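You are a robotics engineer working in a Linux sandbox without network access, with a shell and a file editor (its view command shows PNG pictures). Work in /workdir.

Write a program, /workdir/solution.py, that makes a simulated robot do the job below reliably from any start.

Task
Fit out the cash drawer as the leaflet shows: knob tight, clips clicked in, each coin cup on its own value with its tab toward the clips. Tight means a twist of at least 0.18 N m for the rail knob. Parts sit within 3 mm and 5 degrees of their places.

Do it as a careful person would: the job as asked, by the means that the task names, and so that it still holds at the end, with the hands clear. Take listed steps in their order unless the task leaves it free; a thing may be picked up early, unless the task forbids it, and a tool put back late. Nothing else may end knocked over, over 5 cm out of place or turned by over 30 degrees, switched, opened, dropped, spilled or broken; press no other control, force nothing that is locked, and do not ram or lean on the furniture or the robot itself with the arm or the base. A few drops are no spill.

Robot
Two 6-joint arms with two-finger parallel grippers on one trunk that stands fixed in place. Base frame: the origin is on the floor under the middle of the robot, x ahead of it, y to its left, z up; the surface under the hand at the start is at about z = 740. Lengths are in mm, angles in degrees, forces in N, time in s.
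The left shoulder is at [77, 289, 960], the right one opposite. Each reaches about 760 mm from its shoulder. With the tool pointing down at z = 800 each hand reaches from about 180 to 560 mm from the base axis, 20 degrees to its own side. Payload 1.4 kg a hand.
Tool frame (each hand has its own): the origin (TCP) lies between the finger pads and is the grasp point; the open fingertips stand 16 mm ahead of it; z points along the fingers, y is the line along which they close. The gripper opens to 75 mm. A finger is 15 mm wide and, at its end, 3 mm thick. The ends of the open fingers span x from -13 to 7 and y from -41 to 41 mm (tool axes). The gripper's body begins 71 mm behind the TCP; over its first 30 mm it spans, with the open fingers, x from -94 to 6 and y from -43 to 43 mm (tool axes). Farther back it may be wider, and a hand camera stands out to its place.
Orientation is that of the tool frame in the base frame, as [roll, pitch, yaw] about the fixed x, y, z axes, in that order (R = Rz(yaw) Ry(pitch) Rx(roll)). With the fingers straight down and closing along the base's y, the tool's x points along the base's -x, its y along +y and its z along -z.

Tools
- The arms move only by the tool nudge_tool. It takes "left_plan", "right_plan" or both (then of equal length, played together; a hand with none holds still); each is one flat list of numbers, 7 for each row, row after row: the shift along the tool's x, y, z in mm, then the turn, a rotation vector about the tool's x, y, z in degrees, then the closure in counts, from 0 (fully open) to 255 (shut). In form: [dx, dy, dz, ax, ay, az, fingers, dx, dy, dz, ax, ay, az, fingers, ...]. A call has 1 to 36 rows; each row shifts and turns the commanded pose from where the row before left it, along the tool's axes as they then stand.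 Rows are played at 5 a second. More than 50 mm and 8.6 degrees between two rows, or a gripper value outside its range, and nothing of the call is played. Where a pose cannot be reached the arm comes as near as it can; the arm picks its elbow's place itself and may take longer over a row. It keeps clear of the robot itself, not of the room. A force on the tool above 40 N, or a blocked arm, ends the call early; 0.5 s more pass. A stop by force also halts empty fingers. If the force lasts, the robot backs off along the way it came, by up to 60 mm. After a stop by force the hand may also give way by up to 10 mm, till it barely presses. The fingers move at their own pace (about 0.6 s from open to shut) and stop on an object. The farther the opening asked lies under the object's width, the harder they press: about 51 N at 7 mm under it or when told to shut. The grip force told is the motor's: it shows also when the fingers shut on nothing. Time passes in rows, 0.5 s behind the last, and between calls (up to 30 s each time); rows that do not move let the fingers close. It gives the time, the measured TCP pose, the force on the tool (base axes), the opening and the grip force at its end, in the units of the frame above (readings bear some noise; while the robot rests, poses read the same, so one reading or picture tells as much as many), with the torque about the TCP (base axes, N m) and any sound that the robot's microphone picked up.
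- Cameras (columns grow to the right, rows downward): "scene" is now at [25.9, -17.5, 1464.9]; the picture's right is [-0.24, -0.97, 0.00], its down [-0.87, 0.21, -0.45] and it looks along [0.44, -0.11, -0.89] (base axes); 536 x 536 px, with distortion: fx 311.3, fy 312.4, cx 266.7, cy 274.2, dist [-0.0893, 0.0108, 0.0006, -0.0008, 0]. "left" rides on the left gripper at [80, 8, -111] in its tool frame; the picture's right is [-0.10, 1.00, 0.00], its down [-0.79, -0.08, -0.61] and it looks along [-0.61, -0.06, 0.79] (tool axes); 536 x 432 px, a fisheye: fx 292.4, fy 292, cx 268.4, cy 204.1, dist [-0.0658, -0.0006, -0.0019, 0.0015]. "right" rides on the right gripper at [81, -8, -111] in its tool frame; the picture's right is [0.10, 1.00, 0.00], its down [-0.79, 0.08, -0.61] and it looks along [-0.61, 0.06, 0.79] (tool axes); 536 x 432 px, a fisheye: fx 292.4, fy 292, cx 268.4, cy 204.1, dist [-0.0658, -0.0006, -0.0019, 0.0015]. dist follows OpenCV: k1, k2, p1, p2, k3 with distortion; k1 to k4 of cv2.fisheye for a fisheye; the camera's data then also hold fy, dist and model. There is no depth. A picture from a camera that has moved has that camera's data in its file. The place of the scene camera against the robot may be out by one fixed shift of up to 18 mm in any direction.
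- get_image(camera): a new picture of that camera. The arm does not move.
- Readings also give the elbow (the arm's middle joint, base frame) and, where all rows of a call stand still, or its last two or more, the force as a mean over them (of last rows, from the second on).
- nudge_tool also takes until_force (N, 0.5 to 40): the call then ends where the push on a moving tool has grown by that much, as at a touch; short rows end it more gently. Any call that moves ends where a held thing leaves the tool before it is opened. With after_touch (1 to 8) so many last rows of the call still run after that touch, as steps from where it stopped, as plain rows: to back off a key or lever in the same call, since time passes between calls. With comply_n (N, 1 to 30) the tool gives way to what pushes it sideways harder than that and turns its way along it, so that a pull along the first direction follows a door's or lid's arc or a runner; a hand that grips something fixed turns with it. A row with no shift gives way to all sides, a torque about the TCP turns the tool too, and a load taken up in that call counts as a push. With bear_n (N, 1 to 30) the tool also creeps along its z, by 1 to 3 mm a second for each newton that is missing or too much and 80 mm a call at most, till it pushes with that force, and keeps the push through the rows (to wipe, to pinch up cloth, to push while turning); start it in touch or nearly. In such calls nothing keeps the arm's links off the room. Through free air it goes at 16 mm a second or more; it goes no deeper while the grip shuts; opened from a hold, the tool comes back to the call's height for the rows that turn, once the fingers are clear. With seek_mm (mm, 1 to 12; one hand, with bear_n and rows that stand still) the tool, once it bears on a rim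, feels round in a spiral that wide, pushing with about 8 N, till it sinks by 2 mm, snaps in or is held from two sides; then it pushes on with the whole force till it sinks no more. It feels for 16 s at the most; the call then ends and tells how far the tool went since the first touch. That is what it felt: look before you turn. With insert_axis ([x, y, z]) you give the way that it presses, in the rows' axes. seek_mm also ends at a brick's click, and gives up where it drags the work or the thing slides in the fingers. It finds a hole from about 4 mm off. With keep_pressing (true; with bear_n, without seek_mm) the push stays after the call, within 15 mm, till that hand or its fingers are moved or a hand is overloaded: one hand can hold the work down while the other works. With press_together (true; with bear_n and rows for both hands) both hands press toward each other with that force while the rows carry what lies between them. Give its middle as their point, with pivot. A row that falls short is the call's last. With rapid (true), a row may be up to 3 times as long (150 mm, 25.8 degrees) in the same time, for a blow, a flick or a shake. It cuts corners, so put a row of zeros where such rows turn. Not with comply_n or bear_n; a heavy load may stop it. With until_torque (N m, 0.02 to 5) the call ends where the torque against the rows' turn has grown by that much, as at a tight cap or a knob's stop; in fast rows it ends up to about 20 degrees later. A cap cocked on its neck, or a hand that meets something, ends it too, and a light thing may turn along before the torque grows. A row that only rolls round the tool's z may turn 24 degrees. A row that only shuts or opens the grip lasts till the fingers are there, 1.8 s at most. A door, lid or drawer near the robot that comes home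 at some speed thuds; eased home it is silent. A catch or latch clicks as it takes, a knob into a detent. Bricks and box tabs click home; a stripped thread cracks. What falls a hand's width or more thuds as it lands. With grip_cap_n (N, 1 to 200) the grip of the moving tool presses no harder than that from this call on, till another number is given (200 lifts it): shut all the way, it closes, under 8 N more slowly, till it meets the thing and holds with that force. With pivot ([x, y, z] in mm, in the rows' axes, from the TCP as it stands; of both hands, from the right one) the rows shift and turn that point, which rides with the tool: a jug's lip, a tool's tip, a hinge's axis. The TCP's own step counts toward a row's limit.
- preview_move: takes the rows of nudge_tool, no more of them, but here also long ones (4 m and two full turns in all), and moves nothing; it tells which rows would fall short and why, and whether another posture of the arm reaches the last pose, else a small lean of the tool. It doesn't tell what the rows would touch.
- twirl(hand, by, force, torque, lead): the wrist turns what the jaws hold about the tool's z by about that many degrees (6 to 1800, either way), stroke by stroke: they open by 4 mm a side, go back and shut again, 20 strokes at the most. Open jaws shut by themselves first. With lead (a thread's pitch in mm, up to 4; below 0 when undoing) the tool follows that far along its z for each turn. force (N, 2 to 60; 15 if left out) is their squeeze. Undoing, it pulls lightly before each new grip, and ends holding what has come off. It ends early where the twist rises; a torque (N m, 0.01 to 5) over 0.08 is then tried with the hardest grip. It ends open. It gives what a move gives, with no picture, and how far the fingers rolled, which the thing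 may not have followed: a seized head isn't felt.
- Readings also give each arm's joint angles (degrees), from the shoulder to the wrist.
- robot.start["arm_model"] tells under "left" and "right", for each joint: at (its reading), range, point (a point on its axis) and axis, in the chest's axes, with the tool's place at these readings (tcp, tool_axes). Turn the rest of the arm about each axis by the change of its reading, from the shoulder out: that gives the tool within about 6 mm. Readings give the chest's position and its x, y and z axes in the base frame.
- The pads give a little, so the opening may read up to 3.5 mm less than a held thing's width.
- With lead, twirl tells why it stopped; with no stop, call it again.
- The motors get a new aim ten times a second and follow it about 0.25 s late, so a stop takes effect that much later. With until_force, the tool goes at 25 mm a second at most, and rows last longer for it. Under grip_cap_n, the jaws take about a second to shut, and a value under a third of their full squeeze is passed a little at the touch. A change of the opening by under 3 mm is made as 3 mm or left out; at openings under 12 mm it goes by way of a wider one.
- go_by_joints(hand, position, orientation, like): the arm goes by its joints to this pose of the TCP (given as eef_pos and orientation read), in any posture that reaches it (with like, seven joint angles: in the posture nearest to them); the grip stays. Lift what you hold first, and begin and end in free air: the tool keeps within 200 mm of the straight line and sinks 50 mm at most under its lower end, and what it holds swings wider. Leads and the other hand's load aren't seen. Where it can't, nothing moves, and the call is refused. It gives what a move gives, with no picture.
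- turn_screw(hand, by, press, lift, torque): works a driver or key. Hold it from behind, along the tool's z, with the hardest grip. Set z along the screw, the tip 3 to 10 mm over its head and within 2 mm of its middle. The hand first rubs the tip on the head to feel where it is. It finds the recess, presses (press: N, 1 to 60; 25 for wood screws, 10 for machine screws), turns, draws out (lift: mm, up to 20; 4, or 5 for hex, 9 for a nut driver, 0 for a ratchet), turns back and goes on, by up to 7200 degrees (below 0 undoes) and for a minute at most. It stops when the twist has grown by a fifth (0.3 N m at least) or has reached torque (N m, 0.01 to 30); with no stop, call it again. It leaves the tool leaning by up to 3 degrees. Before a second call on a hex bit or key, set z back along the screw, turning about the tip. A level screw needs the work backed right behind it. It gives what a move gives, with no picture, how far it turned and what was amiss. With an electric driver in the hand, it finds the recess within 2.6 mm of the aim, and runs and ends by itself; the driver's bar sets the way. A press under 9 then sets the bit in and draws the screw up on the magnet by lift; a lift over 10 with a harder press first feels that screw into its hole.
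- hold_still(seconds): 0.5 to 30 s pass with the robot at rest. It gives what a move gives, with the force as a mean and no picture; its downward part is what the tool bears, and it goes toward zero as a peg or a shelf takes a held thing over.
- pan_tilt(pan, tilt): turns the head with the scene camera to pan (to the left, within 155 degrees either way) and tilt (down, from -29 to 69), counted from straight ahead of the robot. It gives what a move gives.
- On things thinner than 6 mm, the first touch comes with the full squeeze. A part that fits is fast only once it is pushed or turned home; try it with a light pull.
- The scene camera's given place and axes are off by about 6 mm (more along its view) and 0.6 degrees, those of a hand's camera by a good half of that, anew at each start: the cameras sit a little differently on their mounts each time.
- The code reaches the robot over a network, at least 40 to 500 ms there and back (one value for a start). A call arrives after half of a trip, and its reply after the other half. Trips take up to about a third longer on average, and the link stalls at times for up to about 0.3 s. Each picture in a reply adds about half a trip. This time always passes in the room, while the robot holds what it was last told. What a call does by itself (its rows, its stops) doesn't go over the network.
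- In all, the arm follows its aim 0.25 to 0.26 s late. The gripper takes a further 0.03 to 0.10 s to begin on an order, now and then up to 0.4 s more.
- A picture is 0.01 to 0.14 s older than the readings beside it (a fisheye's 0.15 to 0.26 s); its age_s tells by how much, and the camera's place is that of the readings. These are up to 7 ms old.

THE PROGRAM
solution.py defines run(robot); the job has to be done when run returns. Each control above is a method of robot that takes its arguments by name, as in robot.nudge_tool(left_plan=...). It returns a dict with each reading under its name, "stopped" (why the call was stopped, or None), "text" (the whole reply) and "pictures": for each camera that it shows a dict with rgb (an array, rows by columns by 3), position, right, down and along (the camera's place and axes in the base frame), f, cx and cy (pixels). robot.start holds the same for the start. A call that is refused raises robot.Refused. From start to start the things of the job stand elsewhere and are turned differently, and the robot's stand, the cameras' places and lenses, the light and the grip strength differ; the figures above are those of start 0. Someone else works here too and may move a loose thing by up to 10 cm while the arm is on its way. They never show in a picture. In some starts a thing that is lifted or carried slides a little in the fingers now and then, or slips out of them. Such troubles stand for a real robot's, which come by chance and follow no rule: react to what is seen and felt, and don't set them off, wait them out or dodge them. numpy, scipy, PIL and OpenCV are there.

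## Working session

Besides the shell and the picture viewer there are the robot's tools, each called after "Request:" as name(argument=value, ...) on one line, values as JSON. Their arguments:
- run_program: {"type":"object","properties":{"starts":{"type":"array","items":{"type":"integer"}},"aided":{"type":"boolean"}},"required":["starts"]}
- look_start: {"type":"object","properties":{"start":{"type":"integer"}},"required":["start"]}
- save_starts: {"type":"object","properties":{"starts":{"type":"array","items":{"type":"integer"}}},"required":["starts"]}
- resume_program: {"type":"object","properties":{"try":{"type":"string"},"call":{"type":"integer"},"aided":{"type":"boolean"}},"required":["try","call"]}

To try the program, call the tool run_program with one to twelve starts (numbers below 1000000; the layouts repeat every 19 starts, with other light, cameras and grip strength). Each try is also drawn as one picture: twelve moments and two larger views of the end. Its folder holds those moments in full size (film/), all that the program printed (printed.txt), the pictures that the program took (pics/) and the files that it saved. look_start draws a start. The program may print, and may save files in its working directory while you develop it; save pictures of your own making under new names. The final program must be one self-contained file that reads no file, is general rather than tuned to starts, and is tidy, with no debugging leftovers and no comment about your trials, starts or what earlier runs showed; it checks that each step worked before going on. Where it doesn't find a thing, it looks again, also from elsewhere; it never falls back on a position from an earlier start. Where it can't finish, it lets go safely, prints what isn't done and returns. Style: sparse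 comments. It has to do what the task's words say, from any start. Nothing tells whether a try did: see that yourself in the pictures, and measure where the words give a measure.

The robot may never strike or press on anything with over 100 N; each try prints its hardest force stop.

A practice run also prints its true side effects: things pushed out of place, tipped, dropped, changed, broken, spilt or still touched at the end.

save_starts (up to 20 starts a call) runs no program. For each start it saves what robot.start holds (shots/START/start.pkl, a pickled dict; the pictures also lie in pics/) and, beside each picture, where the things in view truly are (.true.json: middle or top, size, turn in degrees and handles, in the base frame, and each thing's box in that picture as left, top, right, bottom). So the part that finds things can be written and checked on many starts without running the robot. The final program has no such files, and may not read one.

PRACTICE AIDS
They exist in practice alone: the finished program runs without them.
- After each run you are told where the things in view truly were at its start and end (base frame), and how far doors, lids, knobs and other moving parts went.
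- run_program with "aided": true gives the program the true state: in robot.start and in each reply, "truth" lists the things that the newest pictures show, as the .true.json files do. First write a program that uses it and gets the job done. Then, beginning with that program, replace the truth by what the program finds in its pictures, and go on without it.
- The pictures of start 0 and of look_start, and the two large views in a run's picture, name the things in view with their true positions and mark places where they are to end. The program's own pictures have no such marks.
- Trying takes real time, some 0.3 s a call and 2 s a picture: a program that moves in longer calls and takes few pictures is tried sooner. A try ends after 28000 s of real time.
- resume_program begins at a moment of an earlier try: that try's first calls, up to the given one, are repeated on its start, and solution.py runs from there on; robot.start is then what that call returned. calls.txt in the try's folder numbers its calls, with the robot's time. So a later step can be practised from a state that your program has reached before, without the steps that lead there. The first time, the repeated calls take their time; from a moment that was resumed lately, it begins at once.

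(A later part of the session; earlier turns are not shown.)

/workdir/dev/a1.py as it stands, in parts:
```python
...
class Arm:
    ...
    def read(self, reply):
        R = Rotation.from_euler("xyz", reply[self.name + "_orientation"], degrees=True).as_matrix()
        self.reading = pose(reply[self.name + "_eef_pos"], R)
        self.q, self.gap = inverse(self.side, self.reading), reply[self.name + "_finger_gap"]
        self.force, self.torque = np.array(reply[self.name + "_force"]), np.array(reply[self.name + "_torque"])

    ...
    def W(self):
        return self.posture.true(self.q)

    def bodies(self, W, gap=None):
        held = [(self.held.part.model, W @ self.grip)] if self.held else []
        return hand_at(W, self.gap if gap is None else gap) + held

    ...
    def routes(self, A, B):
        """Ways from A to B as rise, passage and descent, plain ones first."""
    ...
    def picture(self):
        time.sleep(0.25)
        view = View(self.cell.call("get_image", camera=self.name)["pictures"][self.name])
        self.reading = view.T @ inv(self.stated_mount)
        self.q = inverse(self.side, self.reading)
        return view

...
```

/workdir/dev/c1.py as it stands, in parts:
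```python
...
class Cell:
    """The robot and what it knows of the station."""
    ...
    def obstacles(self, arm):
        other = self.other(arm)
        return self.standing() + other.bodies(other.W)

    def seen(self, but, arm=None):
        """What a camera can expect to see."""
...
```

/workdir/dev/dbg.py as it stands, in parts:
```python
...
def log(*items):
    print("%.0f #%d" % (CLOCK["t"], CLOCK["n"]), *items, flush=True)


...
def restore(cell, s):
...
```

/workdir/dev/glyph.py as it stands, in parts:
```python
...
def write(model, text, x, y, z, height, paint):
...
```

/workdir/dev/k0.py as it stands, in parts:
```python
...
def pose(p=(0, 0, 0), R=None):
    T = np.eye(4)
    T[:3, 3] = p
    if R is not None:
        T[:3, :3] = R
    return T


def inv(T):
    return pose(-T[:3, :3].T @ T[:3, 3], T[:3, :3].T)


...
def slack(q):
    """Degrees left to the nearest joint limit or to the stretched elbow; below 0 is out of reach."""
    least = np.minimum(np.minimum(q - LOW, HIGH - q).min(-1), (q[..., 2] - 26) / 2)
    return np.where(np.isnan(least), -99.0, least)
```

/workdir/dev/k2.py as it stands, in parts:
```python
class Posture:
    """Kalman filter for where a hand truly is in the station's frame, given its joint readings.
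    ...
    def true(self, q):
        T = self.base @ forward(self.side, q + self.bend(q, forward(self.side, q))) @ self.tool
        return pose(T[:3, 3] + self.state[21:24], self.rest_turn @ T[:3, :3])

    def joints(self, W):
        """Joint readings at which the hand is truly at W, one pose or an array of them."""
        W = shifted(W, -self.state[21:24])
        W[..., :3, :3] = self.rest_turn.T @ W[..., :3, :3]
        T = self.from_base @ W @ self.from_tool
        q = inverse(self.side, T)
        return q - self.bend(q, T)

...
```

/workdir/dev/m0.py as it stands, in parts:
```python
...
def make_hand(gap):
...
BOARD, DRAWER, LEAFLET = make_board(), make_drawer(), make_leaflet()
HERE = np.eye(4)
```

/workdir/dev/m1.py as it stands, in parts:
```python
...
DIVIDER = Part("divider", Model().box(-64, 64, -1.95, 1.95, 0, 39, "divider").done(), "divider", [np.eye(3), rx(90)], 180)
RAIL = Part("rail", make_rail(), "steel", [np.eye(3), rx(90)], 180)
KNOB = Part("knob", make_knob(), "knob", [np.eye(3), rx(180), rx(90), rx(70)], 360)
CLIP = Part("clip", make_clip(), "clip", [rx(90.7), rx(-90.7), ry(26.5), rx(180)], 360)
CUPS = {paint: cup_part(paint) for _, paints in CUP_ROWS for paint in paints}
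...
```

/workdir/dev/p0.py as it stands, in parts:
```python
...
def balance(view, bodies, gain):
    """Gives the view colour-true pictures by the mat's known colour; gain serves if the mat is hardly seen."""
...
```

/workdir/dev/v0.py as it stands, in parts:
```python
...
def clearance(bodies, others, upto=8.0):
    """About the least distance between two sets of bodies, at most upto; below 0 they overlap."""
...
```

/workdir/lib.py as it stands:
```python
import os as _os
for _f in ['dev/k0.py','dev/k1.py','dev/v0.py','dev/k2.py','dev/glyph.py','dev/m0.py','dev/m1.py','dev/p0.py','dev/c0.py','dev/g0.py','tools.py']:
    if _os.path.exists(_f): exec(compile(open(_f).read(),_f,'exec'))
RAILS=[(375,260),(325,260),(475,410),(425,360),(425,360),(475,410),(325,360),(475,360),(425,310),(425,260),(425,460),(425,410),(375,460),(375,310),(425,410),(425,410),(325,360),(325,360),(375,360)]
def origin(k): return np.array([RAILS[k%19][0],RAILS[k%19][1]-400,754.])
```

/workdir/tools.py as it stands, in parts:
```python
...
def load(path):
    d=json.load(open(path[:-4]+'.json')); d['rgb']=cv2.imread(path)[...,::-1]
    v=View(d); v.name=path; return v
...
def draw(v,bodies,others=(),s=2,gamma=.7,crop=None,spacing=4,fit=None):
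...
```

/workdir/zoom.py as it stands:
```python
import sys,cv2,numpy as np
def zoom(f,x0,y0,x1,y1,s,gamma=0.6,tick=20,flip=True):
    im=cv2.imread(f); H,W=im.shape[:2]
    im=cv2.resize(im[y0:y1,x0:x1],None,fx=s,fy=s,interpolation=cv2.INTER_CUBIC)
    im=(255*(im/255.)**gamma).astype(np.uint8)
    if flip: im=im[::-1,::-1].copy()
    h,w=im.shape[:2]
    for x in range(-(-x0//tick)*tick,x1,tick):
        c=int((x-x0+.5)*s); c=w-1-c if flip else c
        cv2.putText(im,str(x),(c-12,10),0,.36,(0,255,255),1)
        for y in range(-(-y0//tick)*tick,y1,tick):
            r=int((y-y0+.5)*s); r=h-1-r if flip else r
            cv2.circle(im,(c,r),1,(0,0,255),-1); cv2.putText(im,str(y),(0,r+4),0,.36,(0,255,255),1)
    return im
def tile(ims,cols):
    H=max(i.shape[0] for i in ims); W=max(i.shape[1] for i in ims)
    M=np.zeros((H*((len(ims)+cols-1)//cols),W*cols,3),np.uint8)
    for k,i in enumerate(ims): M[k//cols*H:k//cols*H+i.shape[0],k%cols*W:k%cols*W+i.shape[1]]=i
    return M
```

```bash
cd /workdir; cat runs/010_start3/printed.txt | cut -c1-200 | head -90
```

```text
6 #4 station [417.1 -41.9 774.9] 0.6181535652919686
10 #7 mount left [-3.6  0.2  3.7  0.   0.1 -0. ] 0.7143479850304925 212
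11 #9 mount left [ 0.   0.8  1.8  0.  -0.3  0.4] 0.6122441138076635 176
14 #11 look left [-37.1 134.8 105.4] fix [ 3.6  2.3  5.5 -0.5 -1.2  7.1] sup 0.71 900 True
17 #13 look left [-42.6 285.6 101.5] fix [ 4.2 -0.8  5.6  0.6 -0.2 -0.2] sup 0.54 805 True
17 #13 home divider [-85. 215.   0.] <0.93 sup0.79 n157 col0.89 bl0.11 sh0.93 [-83.6 214.   -0. ] r[-0.6 -0.1 -0. ]>
17 #13 home divider [-85. 255.   0.] <0.90 sup0.76 n187 col0.87 bl0.11 sh1.00 [-83.6 253.3   0. ] r[-0.5 -0.1 -0. ]>
17 #13 home divider [-85. 295.   0.] <1.00 sup0.89 n125 col0.84 bl0.08 sh0.94 [-85. 293.   0.] r[ 0.4 -0.  -0.1]>
17 #13 home rail [  0. 400.   8.] <0.64 sup0.67 n275 col0.61 bl0.19 sh0.73 [ -0.  395.3   6.9] r[-0.2 -0.6 -0.2]>
17 #13 home clip [135.4 212.   47.7] <0.03 sup0.05 n49 col0.00 bl0.01 sh0.33 [135.3 211.8  47.7] r[-0.1 -2.   0.3]>
17 #13 home clip [135.4 256.   47.7] <0.92 sup0.82 n67 col0.92 bl0.06 sh0.34 [132.3 254.8  47.5] r[-0.  -2.1  0.6]>
17 #13 home clip [135.4 300.   47.7] <0.98 sup0.88 n74 col0.92 bl0.06 sh0.37 [131.9 298.5  47.4] r[-0.1 -2.2  0.8]>
17 #13 home clip [135.4 344.   47.7] <-0.00 sup0.00 n0 col0.00 bl1.00 sh0.00 [135.4 344.   47.7] r[ 0.  -2.1  0. ]>
21 #15 look left [ 88.  262.4 111.5] fix [-0.2 -0.3 -1.5 -0.5 -0.5  0.1] sup 0.60 302 True
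21 #15 home clip [135.4 212.   47.7] <-0.10 sup0.14 n155 col-0.01 bl0.28 sh0.45 [136.5 211.3  47.8] r[ 0.1 -2.1 -0.3]>
21 #15 home clip [135.4 344.   47.7] <0.90 sup0.67 n171 col0.94 bl0.07 sh0.97 [136.  342.6  47.6] r[-0.  -2.1 -0.6]>
27 #19 mount right [-0.5  2.4  6.4  0.1  0.5 -0.1] 0.6603779613561029 210
29 #21 mount right [ 0.1 -0.3  1.4  0.  -0.1 -0.2] 0.6518020833344288 171
32 #23 look right [ -35.3 -140.7  109.1] fix [ 4.   5.7  4.5  1.2 -3.8 -1.3] sup 0.83 900 True
32 #23 <left c0.66 tilt38 tip[ 1.8 -0.  17.1] y[-0.  1. -0.] gap20> <left c0.72 tilt38 tip[ 1.8  0.  17.1] y[0. 1. 0.] gap20>
38 #26 look left [-93.2 216.7  77.2] fix [-0.  -0.2 -6.7 -0.6  0.2  0.4] sup 0.68 793 True
38 #26 track divider <0.96 sup0.82 n122 col0.86 bl0.07 sh0.96 [-85.4 215.   -0.1] r[-0.1  0.   0.1]>
38 #26 track divider <0.89 sup0.73 n161 col0.89 bl0.11 sh0.95 [-85.4 254.8  -0.1] r[-0.2  0.1  0.1]>
38 #26 track divider <0.68 sup0.73 n166 col0.61 bl0.20 sh0.96 [-86.1 294.9  -0.2] r[0.5 0.2 0.3]>
40 #27 miss [ 0.9 -1.4 -0.8 -0.  -0.1  0.1]
41 #28 miss [-0.9 -0.1 -0.1 -0.1 -0.3  0.2]
43 #29 gap 3.2 31.2 [-1.7  1.3 -0.2  0.2  0.   0.2]
47 #31 look left [ 29.4 -74.9  94.5] fix [-0.6 -1.8 -0.  -0.3 -0.2  0.1] sup 0.75 474 True
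47 #31 held <0.88 sup0.73 n99 col0.95 bl0.17 sh0.86 [ 40.5 -73.3  65.2] r[ 0.3 -1.6  0.1]> change [-3.2 -0.   1.3] [ 0.1 -2.3 -0.7]
47 #31 60 [ 0.9  1.7 60.9] [ 0.3 -1.6  0.1] F [ 2.  -2.6  0. ]
49 #32 50 [-1.6 -0.6 51.6] [ 0.3 -0.3 -0.1] F [-7.4 12.  -0.2]
50 #33 43 [-0.9  1.5 41.9] [0.  0.2 0. ] F [-0.8 -0.2  1. ]
50 #34 look left [ 29.3 -73.1  76. ] fix [ 0.8  0.1 -0.4  0.  -0.1  0.1] sup 0.74 561 True
50 #34 held <0.93 sup0.80 n99 col0.94 bl0.16 sh0.85 [ 39.2 -73.4  47. ] r[-0.1 -0.2  0.1]> change [-0.5 -0.   0.4] [ 0.1 -0.4 -0.1]
50 #34 43 [-0.4  1.6 42.7] [-0.1 -0.2  0.1] F [-0.8 -0.2  1. ]
51 #35 29 [-1.1  1.6 33.7] [0.6 0.4 0. ] F [-3.5 -2.2  9.8]
51 #36 look left [ 28.8 -73.4  67.3] fix [ 0.8  0.8 -2.   0.   0.   0.2] sup 0.73 585 True
51 #36 held <0.83 sup0.76 n91 col0.85 bl0.19 sh0.86 [ 39.5 -74.2  38.4] r[ 0.4 -2.7  0.1]> change [ 1.4 -0.4  0.8] [ 0.1 -3.1 -0.2]
51 #36 29 [-0.1  0.8 34.1] [ 0.4 -2.7  0.1] F [-3.5 -2.2  9.8]
58 #37 wiggled [ 2.4 -2.3 29.2] [ 0.   0.3 -0.1] F [-1.3  1.4  1.6]
59 #38 down [ 4.1 -1.2 11.4] [ 0.2 -1.2  0.1] F [-1.8 -1.7 20.6]
59 #39 look left [ 33.9 -75.6  46.1] fix [-0.1  0.4 -1.4 -0.4  0.7 -0.4] sup 0.27 658 False
59 #39 look left [ 33.9 -75.6  46.1] fix [-0.5 -0.3 -3.3  0.1  0.3 -0. ] sup 0.72 649 True
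59 #39 held <0.71 sup0.57 n75 col0.88 bl0.19 sh0.82 [ 44.9 -76.2  19.2] r[-0.4  1.7  0. ]> change [-2.   0.1 -0.6] [ 0.6  3.  -0.1]
59 #39 end [ 5.3 -1.2 14.9] [-0.4  1.7  0. ] F [-1.8 -1.7 20.6]
62 #42 look left [ 32.9 -77.5  92.2] fix [ 1.2 -0.7  1.2 -0.  -0.5 -0.1] sup 0.64 512 True
62 #42 track divider <0.94 sup0.81 n109 col0.95 bl0.15 sh1.00 [ 43.7 -76.5  22.8] r[-0.3  9.9  1.1]>
62 #42 <left c0.16 tilt15 tip[ 0.8 -0.  16.6] y[-0.  1.  0.] gap20> <left c0.46 tilt15 tip[ 0.8  0.  16.6] y[0. 1. 0.] gap20>
67 #44 look left [-88.6 255.5  77.2] fix [ 0.2 -1.9 -0.4 -0.2  0.2  0.1] sup 0.61 802 True
67 #44 track divider <0.96 sup0.84 n135 col0.83 bl0.07 sh1.00 [-83.7 255.   -0. ] r[ 0.5 -0.  -0.3]>
67 #44 track divider <0.91 sup0.75 n182 col0.89 bl0.11 sh1.00 [-84.3 294.2  -0.1] r[-0.1  0.2 -0.2]>
68 #45 miss [-0.1  0.3 -2.3  0.  -0.1 -0.4]
69 #46 miss [-1.8 -0.   0.9  0.1 -0.1 -0.3]
71 #47 gap 3.2 31.9 [-1.6  0.1  1.4  0.1 -0.2  0.2]
Traceback (most recent call last):
  File "solution.py", line 1777, in run
    arm.travel(at(60))
    ~~~~~~~~~~^^^^^^^^
  File "solution.py", line 1445, in travel
    raise Trouble("no free way")
<run_path>.Trouble: no free way
```

```bash
cd /workdir; python - <<'E'
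s=open('dev/dbg.py').read()
s=s.replace('''*items, flush=True)''','''*items, file=open("log.txt", "a"))''')
open('dev/dbg.py','w').write(s)
E
cat > show.py <<'E'
import sys
exec(open('lib.py').read())
src=open('dev/a1.py').read()+open('dev/c1.py').read()
def state(run,n): return pickle.load(open(f'runs/{run}/state/{n}.pkl','rb'))
PARTS=[DIVIDER]*3+[RAIL,KNOB]+[CLIP]*4+list(CUPS.values())
def shot(run,n,marks=True,s=2,crop=None,gamma=.7):
    f=glob.glob(f'runs/{run}/pics/{n:03d}_*.png')[0]; v=load(f); st=state(run,n); bodies=[]
    if 'scene' in f: v.T=st['scene_pose']@v.T; others=[]
    else:
        a,p,h=st['arms'][0 if 'left' in f else 1]; P=Posture(a['side'],HERE); vars(P).update(p); W=P.true(a['q']); v.T=W@a['mount']; others=[(make_hand(round(a['gap'])),W)]; v.W=W
    v.bodies=[(BOARD,HERE),(DRAWER,HERE)]+[(pt.model,t[0]) for pt,t in zip(PARTS,st['things']) if t[0] is not None]; v.others=others; v.st=st
    return v if marks is None else draw(v,v.bodies if marks else [],others,s,gamma,crop)
if __name__=='__main__':
    run=glob.glob('runs/'+sys.argv[1]+'*')[0][5:]; opts=dict(a.split('=') for a in sys.argv[2:] if '=' in a); ns=[int(a) for a in sys.argv[2:] if '=' not in a]
    crop=eval(opts.get('crop','None')); ims=[shot(run,n,int(opts.get('m',1)),float(opts.get('s',1.2)),crop,float(opts.get('g',.7))) for n in ns]
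    cv2.imwrite('v/a.png',tile(ims,int(opts.get('c',2))))
E
grep -n "def tile" -A8 zoom.py; python show.py 010 34 36 39 42 m=0 s=1.7 crop=100,80,440,380 g=.6
```

```text
15:def tile(ims,cols):
16-    H=max(i.shape[0] for i in ims); W=max(i.shape[1] for i in ims)
17-    M=np.zeros((H*((len(ims)+cols-1)//cols),W*cols,3),np.uint8)
18-    for k,i in enumerate(ims): M[k//cols*H:k//cols*H+i.shape[0],k%cols*W:k%cols*W+i.shape[1]]=i
19-    return MTraceback (most recent call last):
  File "/workdir/show.py", line 15, in <module>
    crop=eval(opts.get('crop','None')); ims=[shot(run,n,int(opts.get('m',1)),float(opts.get('s',1.2)),crop,float(opts.get('g',.7))) for n in ns]
                                             ~~~~^^^^^^^^^^^^^^^^^^^^^^^^^^^^^^^^^^^^^^^^^^^^^^^^^^^^^^^^^^^^^^^^^^^^^^^^^^^^^^^^^^
  File "/workdir/show.py", line 7, in shot
    f=glob.glob(f'runs/{run}/pics/{n:03d}_*.png')[0]; v=load(f); st=state(run,n); bodies=[]
      ~~~~~~~~~~~~~~~~~~~~~~~~~~~~~~~~~~~~~~~~~~~^^^
IndexError: list index out of range
```

View /workdir/v/a.png

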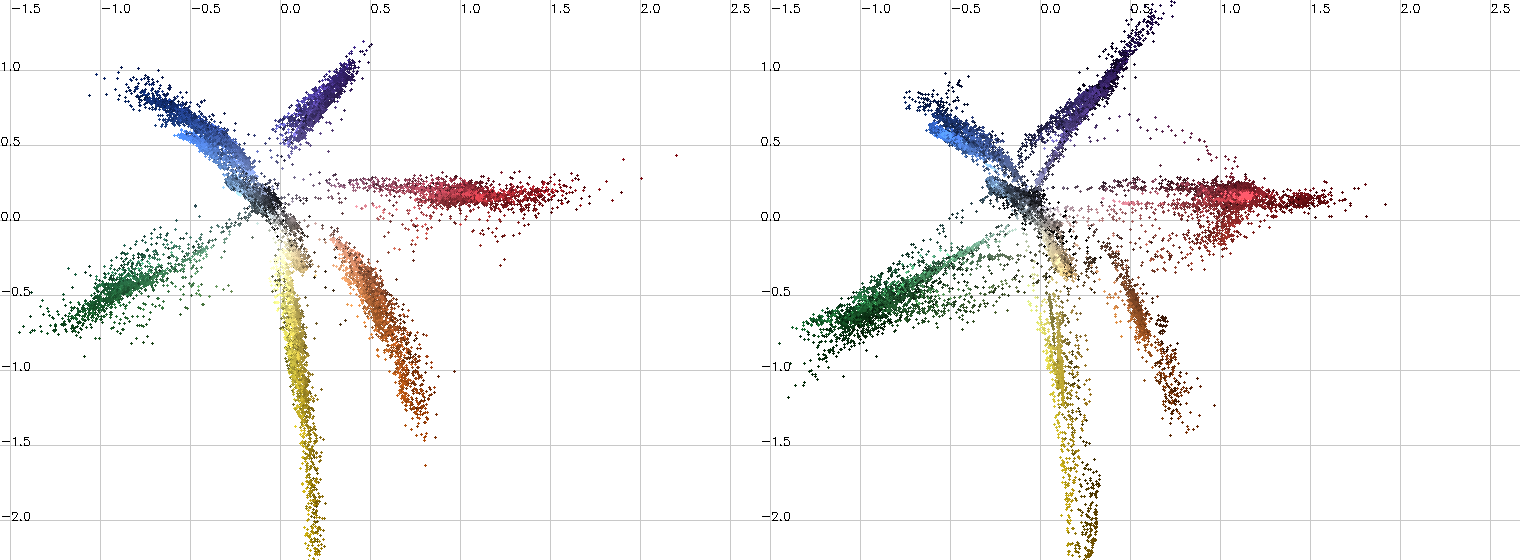

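```bash
cd /workdir; ls runs/010_start3/pics | grep png | tr '\n' ' '; grep -c . runs/010_start3/calls.txt; grep image runs/010_start3/calls.txt | cut -d' ' -f1 | tr '\n' ' '
```

```text
000_left.png 000_right.png 000_scene.png 005_scene.png 008_left.png 010_left.png 013_left.png 016_left.png 018_left.png 023_right.png 025_right.png 028_right.png 032_left.png 038_left.png 041_left.png 043_left.png 047_left.png 050_left.png 053_left.png 47
4 7 9 11 13 15 19 21 23 26 31 34 36 39 42 44 
```

```bash
cd /workdir; df -h . | tail -1; python - <<'E'
s=open('show.py').read()
s=s.replace("""f=glob.glob(f'runs/{run}/pics/{n:03d}_*.png')[0]; v=load(f);""","""f=picture(run,n); v=load(f); v.name='#%d....'%n;""")
s=s.replace("def shot(","""def picture(run,n):
    calls=[int(l.split()[0]) for l in open(f'runs/{run}/calls.txt') if 'get_image' in l]
    files=sorted((f for f in glob.glob(f'runs/{run}/pics/*.png') if '/000_' not in f),key=lambda f:int(f.split('/')[-1].split('_')[0]))
    return files[calls.index(n)-len(calls)]
def shot(""")
open('show.py','w').write(s)
E
python show.py 010 34 36 39 42 m=0 s=1.7 crop=100,80,440,380 g=.6
```

```text
/dev/vda        252G  1.6G   80G   2% /
```

View /workdir/v/a.png

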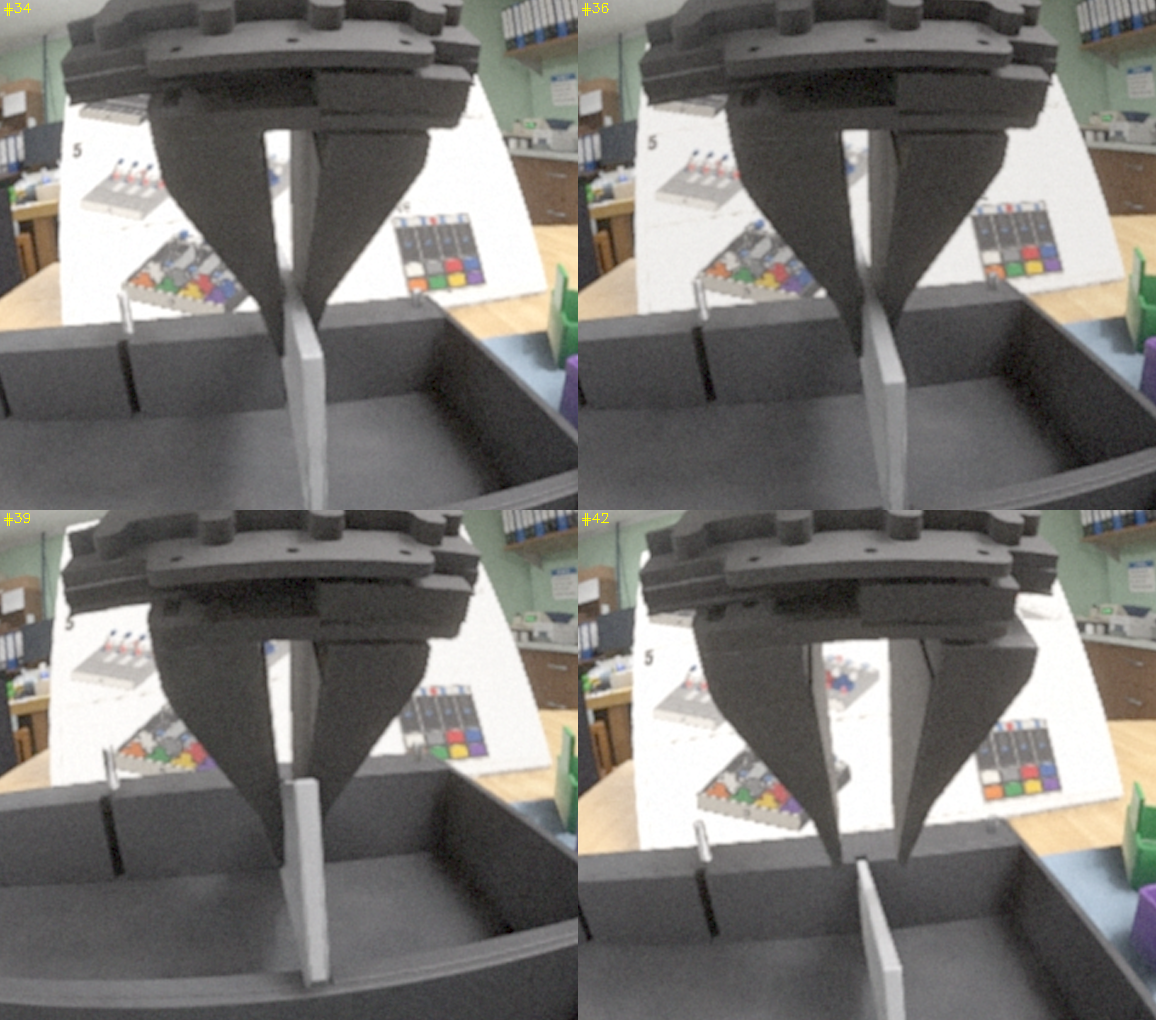

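```bash
cd /workdir; cat > off.py <<'E'
# offline cell from a saved state
exec(open('show.py').read().split("if __name__")[0])
for _f in ['dev/a1.py','dev/c1.py']+sorted(glob.glob('dev/s?.py'))+['dev/dbg.py']: exec(compile(open(_f).read(),_f,'exec'))
np.set_printoptions(precision=2,suppress=True,linewidth=200)
def log(*a): print(*a)
class Bot:
    start=pickle.load(open('shots/0/start.pkl','rb'))
def cell_at(run,n):
    run=glob.glob('runs/'+run+'*')[0][5:]; c=Cell(Bot()); restore(c,state(run,n)); c.run=run; return c
def view_at(c,n):
    v=shot(c.run,n,None); balance(v,c.seen(None,c.arms['right' in picture(c.run,n)]),np.ones(3)); return v
E
cat > t.py <<'E'
exec(open('off.py').read())
c=cell_at('010',46); a=c.arms[0]; t=c.dividers[1]; a.held=t; a.grip=inv(a.W)@t.T; a.gap=3
W=pose((39.6,0,64.3))@inv(a.grip); others=c.obstacles(a)
print([T[:3,3] for m,T in c.fixed])
for rise,pa,de in a.routes(a.W,W):
    print(len(rise),[round(float(slack(a.posture.joints(U)))) for U in rise+pa+de],[round(clearance(a.bodies(U),others,14)) for U in pa])
E
python t.py; python show.py 010 11 13 s=1.4
```

```text
[array([0., 0., 0.]), array([0., 0., 0.]), array([ 248.43, -123.02,  -14.  ])]
2 [44, 49, 45, 41, 38, 34, 31, 27, 23, 20, 16, 12, 0, 6] [14, 14, 14, 14, 14, 14, 14, 14, 14, 14]
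2 [44, 49, 46, 42, 39, 35, 32, 28, 26, 23, 19, 16, 12, 0, 6] [14, 14, 14, 14, 14, 14, 14, 14, 14, 14, 14]
2 [44, 38, 36, 33, 31, 28, 25, 23, 19, 15, 12, 8, 4, -1, 6] [14, 14, 14, 14, 14, 14, 14, 14, 14, 14, 14]
2 [44, 38, 36, 34, 32, 30, 28, 25, 22, 19, 15, 11, 8, 4, -1, 6] [14, 14, 14, 14, 14, 14, 14, 14, 14, 14, 14, 14]
2 [44, 25, 23, 21, 19, 17, 15, 13, 11, -1, 6] [14, 14, 14, 14, 14, 14, 14]
2 [44, 25, 26, 26, 27, 28, 24, 20, 15, 11, -1, 6] [14, 14, 14, 14, 14, 14, 14, 14]
```

View /workdir/v/a.png

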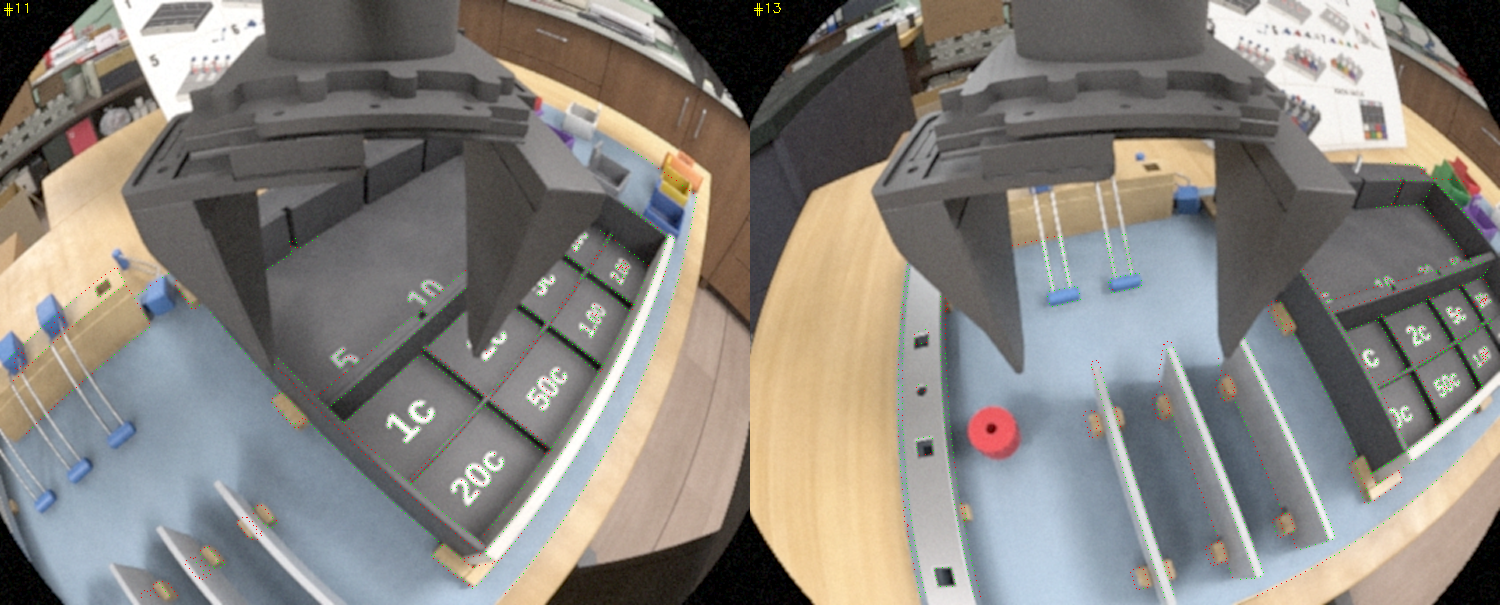

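```bash
cd /workdir; cat mk.sh; wc -l dev/*.py; cat dev/k0.py dev/k1.py
```

```text
#!/bin/bash
cd /workdir/dev; cat k0.py k1.py v0.py k2.py glyph.py m0.py m1.py p0.py g0.py a1.py c1.py $(ls s?.py 2>/dev/null) dbg.py "$@" > ../solution.py; cd ..; python -m py_compile solution.py
   54 dev/a0.py
  183 dev/a1.py
   26 dev/base0.py
  182 dev/c1.py
   63 dev/dbg.py
   14 dev/e1.py
   26 dev/e2.py
   31 dev/e3.py
   35 dev/e4.py
   55 dev/e5.py
  215 dev/g0.py
   26 dev/glyph.py
  122 dev/k0.py
   66 dev/k1.py
   71 dev/k2.py
  131 dev/m0.py
   42 dev/m1.py
  294 dev/p0.py
  342 dev/v0.py
 1978 total
import functools
import math
import time
import numpy as np
import cv2
from scipy.optimize import nnls
from scipy.spatial.transform import Rotation

X, Y, Z = np.eye(3)
DOWN = np.diag([-1.0, 1.0, -1.0])


def rot(v):
    return cv2.Rodrigues(np.radians(np.asarray(v, float)))[0]


def rotvec(R):
    return Rotation.from_matrix(R).as_rotvec(degrees=True)


def rx(a):
    c, s = math.cos(math.radians(a)), math.sin(math.radians(a))
    return np.array([[1, 0, 0], [0, c, -s], [0, s, c]])


def ry(a):
    c, s = math.cos(math.radians(a)), math.sin(math.radians(a))
    return np.array([[c, 0, s], [0, 1, 0], [-s, 0, c]])


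def rz(a):
    c, s = math.cos(math.radians(a)), math.sin(math.radians(a))
    return np.array([[c, -s, 0], [s, c, 0], [0, 0, 1]])


def pose(p=(0, 0, 0), R=None):
    T = np.eye(4)
    T[:3, 3] = p
    if R is not None:
        T[:3, :3] = R
    return T


def inv(T):
    return pose(-T[:3, :3].T @ T[:3, 3], T[:3, :3].T)


def apply(T, P):
    return np.asarray(P, float) @ T[:3, :3].T + T[:3, 3]


def shifted(T, d):
    T = T.copy()
    T[..., :3, 3] += d
    return T


def unit(v):
    return np.asarray(v, float) / np.linalg.norm(v)


def wrap(a):
    return (a + 180.0) % 360.0 - 180.0


def heading(v):
    return math.degrees(math.atan2(v[1], v[0]))


def gap_between(A, B):
    c = (np.trace(A[:3, :3].T @ B[:3, :3]) - 1) / 2
    return float(np.linalg.norm(A[:3, 3] - B[:3, 3])), math.degrees(math.acos(max(-1, min(1, c))))


def blend(A, B, t):
    return pose(A[:3, 3] + t * (B[:3, 3] - A[:3, 3]), A[:3, :3] @ rot(t * rotvec(A[:3, :3].T @ B[:3, :3])))


def hand_down(yaw=0.0, pitch=0.0, roll=0.0):
    """Fingers down; the camera looks toward yaw, and pitch swings the fingertips that way."""
    return rz(yaw) @ ry(-pitch) @ rx(roll) @ DOWN


UPPER, FORE, FORE_RISE, WRIST = 264.0, 245.0, 60.0, 74.0
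TCP_FROM_WRIST = np.array([44.0, 0.0, 166.3])
LOW = np.array([-140.0, -88, 2, -88, -88, -118])
HIGH = np.array([140.0, 118, 175, 88, 88, 118])


def forward(side, q):
    """q: base yaw, shoulder, elbow, wrist pitch, wrist yaw, roll, alike for both arms."""
    R0 = rz(q[0])
    p = np.array([60.0, 300.0 * side, 960.0]) + R0 @ (20 * X + ry(q[1]) @ (UPPER * Z))
    p = p + R0 @ ry(q[1] + q[2] - 90) @ np.array([FORE, 0, FORE_RISE])
    R = R0 @ ry(q[1] + q[2] + q[3] - 180)
    p = p - R @ (WRIST * Z)
    R = R @ rx(q[4]) @ rz(q[5]) @ DOWN
    return pose(p + R @ TCP_FROM_WRIST, R)


def inverse(side, T):
    """Joint angles for one tool pose or an array of them; NaN where the arm is too short."""
    R = T[..., :3, :3]
    w = T[..., :3, 3] - R @ TCP_FROM_WRIST - (60.0, 300.0 * side, 960.0)
    yaw = np.arctan2(w[..., 1], w[..., 0])
    c, s = np.cos(yaw)[..., None], np.sin(yaw)[..., None]
    ahead, across = c * R[..., 0, :] + s * R[..., 1, :], c * R[..., 1, :] - s * R[..., 0, :]
    lean = np.arctan2(-ahead[..., 2], -R[..., 2, 2])
    sway, roll = np.arcsin(np.clip(across[..., 2], -1, 1)), np.arctan2(-across[..., 0], across[..., 1])
    r, h = np.hypot(w[..., 0], w[..., 1]) - 20 + WRIST * np.sin(lean), w[..., 2] + WRIST * np.cos(lean)
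    fore = math.hypot(FORE, FORE_RISE)
    c = (r * r + h * h - UPPER ** 2 - fore ** 2) / (2 * UPPER * fore)
    bend = np.arccos(np.where(np.abs(c) < 1, c, np.nan))
    shoulder = np.arctan2(r, h) - np.arctan2(fore * np.sin(bend), UPPER + fore * np.cos(bend))
    elbow = bend + math.atan2(FORE_RISE, FORE)
    return wrap(np.degrees(np.stack([yaw, shoulder, elbow, lean + np.pi - shoulder - elbow, sway, roll], -1)))


def slack(q):
    """Degrees left to the nearest joint limit or to the stretched elbow; below 0 is out of reach."""
    least = np.minimum(np.minimum(q - LOW, HIGH - q).min(-1), (q[..., 2] - 26) / 2)
    return np.where(np.isnan(least), -99.0, least)


class View:
    """A picture with its lens and the pose of its camera (x right, y down, z ahead)."""

    def __init__(self, data):
        self.rgb = np.ascontiguousarray(data["rgb"], dtype=np.uint8)
        self.height, self.width = self.rgb.shape[:2]
        self.f = np.array([data["f"], data.get("fy", data["f"])], float)
        self.centre = np.array([data["cx"], data["cy"]], float)
        self.dist = list(data.get("dist", [])) + [0.0] * 5
        self.fisheye = data.get("model") == "fisheye"
        u, _, vt = np.linalg.svd(np.array([data["right"], data["down"], data["along"]], float).T)
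        self.T = pose(data["position"], u @ vt)
        self.smooth = self.rgb.astype(np.float32)
        self.gradients = {}

    def slopes(self, blur):
        if blur not in self.gradients:
            soft = cv2.GaussianBlur(self.smooth, (0, 0), blur)
            self.gradients[blur] = [cv2.Sobel(soft, -1, dx, 1 - dx, scale=1 / 8) for dx in (1, 0)]
        return self.gradients[blur]

    def pixels(self, C):
        """Pixels of points given in the camera's frame."""
        k = self.dist
        if self.fisheye:
            r = np.hypot(C[..., 0], C[..., 1]) + 1e-9
            a = np.arctan2(r, C[..., 2])
            s = np.minimum(a, 1.4) ** 2
            m = C[..., :2] * (a * (1 + s * (k[0] + s * (k[1] + s * (k[2] + s * k[3])))) / r)[..., None]
        else:
            z = np.maximum(C[..., 2], 1.0)
            x, y = C[..., 0] / z, C[..., 1] / z
            s = np.minimum(x * x + y * y, 2.5)
            g = 1 + s * (k[0] + s * (k[1] + s * k[4]))
            m = np.stack([x * g + 2 * k[2] * x * y + k[3] * (s + 2 * x * x),
                          y * g + k[2] * (s + 2 * y * y) + 2 * k[3] * x * y], -1)
        return m * self.f + self.centre

    def project(self, P):
        return self.pixels(apply(inv(self.T), P))

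    def rays(self, uv):
        """Directions in the base frame of the rays through these pixels."""
        m = (np.asarray(uv, float) - self.centre) / self.f
        guess = m.copy()
        for _ in range(12):
            if self.fisheye:
                a = np.linalg.norm(guess, axis=-1, keepdims=True) + 1e-9
                C = np.concatenate([guess / a * np.sin(a), np.cos(a)], -1)
            else:
                C = np.concatenate([guess, np.ones_like(guess[..., :1])], -1)
            guess = guess + m - (self.pixels(C) - self.centre) / self.f
        return (C / np.linalg.norm(C, axis=-1, keepdims=True)) @ self.T[:3, :3].T

    def at_height(self, uv, z):
        d = self.rays(uv)
        return self.T[:3, 3] + d * ((z - self.T[2, 3]) / np.minimum(d[..., 2:], -1e-3))

    def inside(self, uv, margin=3):
        ok = (uv[..., 0] > margin) & (uv[..., 0] < self.width - 1 - margin)
        ok &= (uv[..., 1] > margin) & (uv[..., 1] < self.height - 1 - margin)
        if self.fisheye:
            ok &= np.linalg.norm(uv - self.centre, axis=-1) < 268 - margin
        return ok
```

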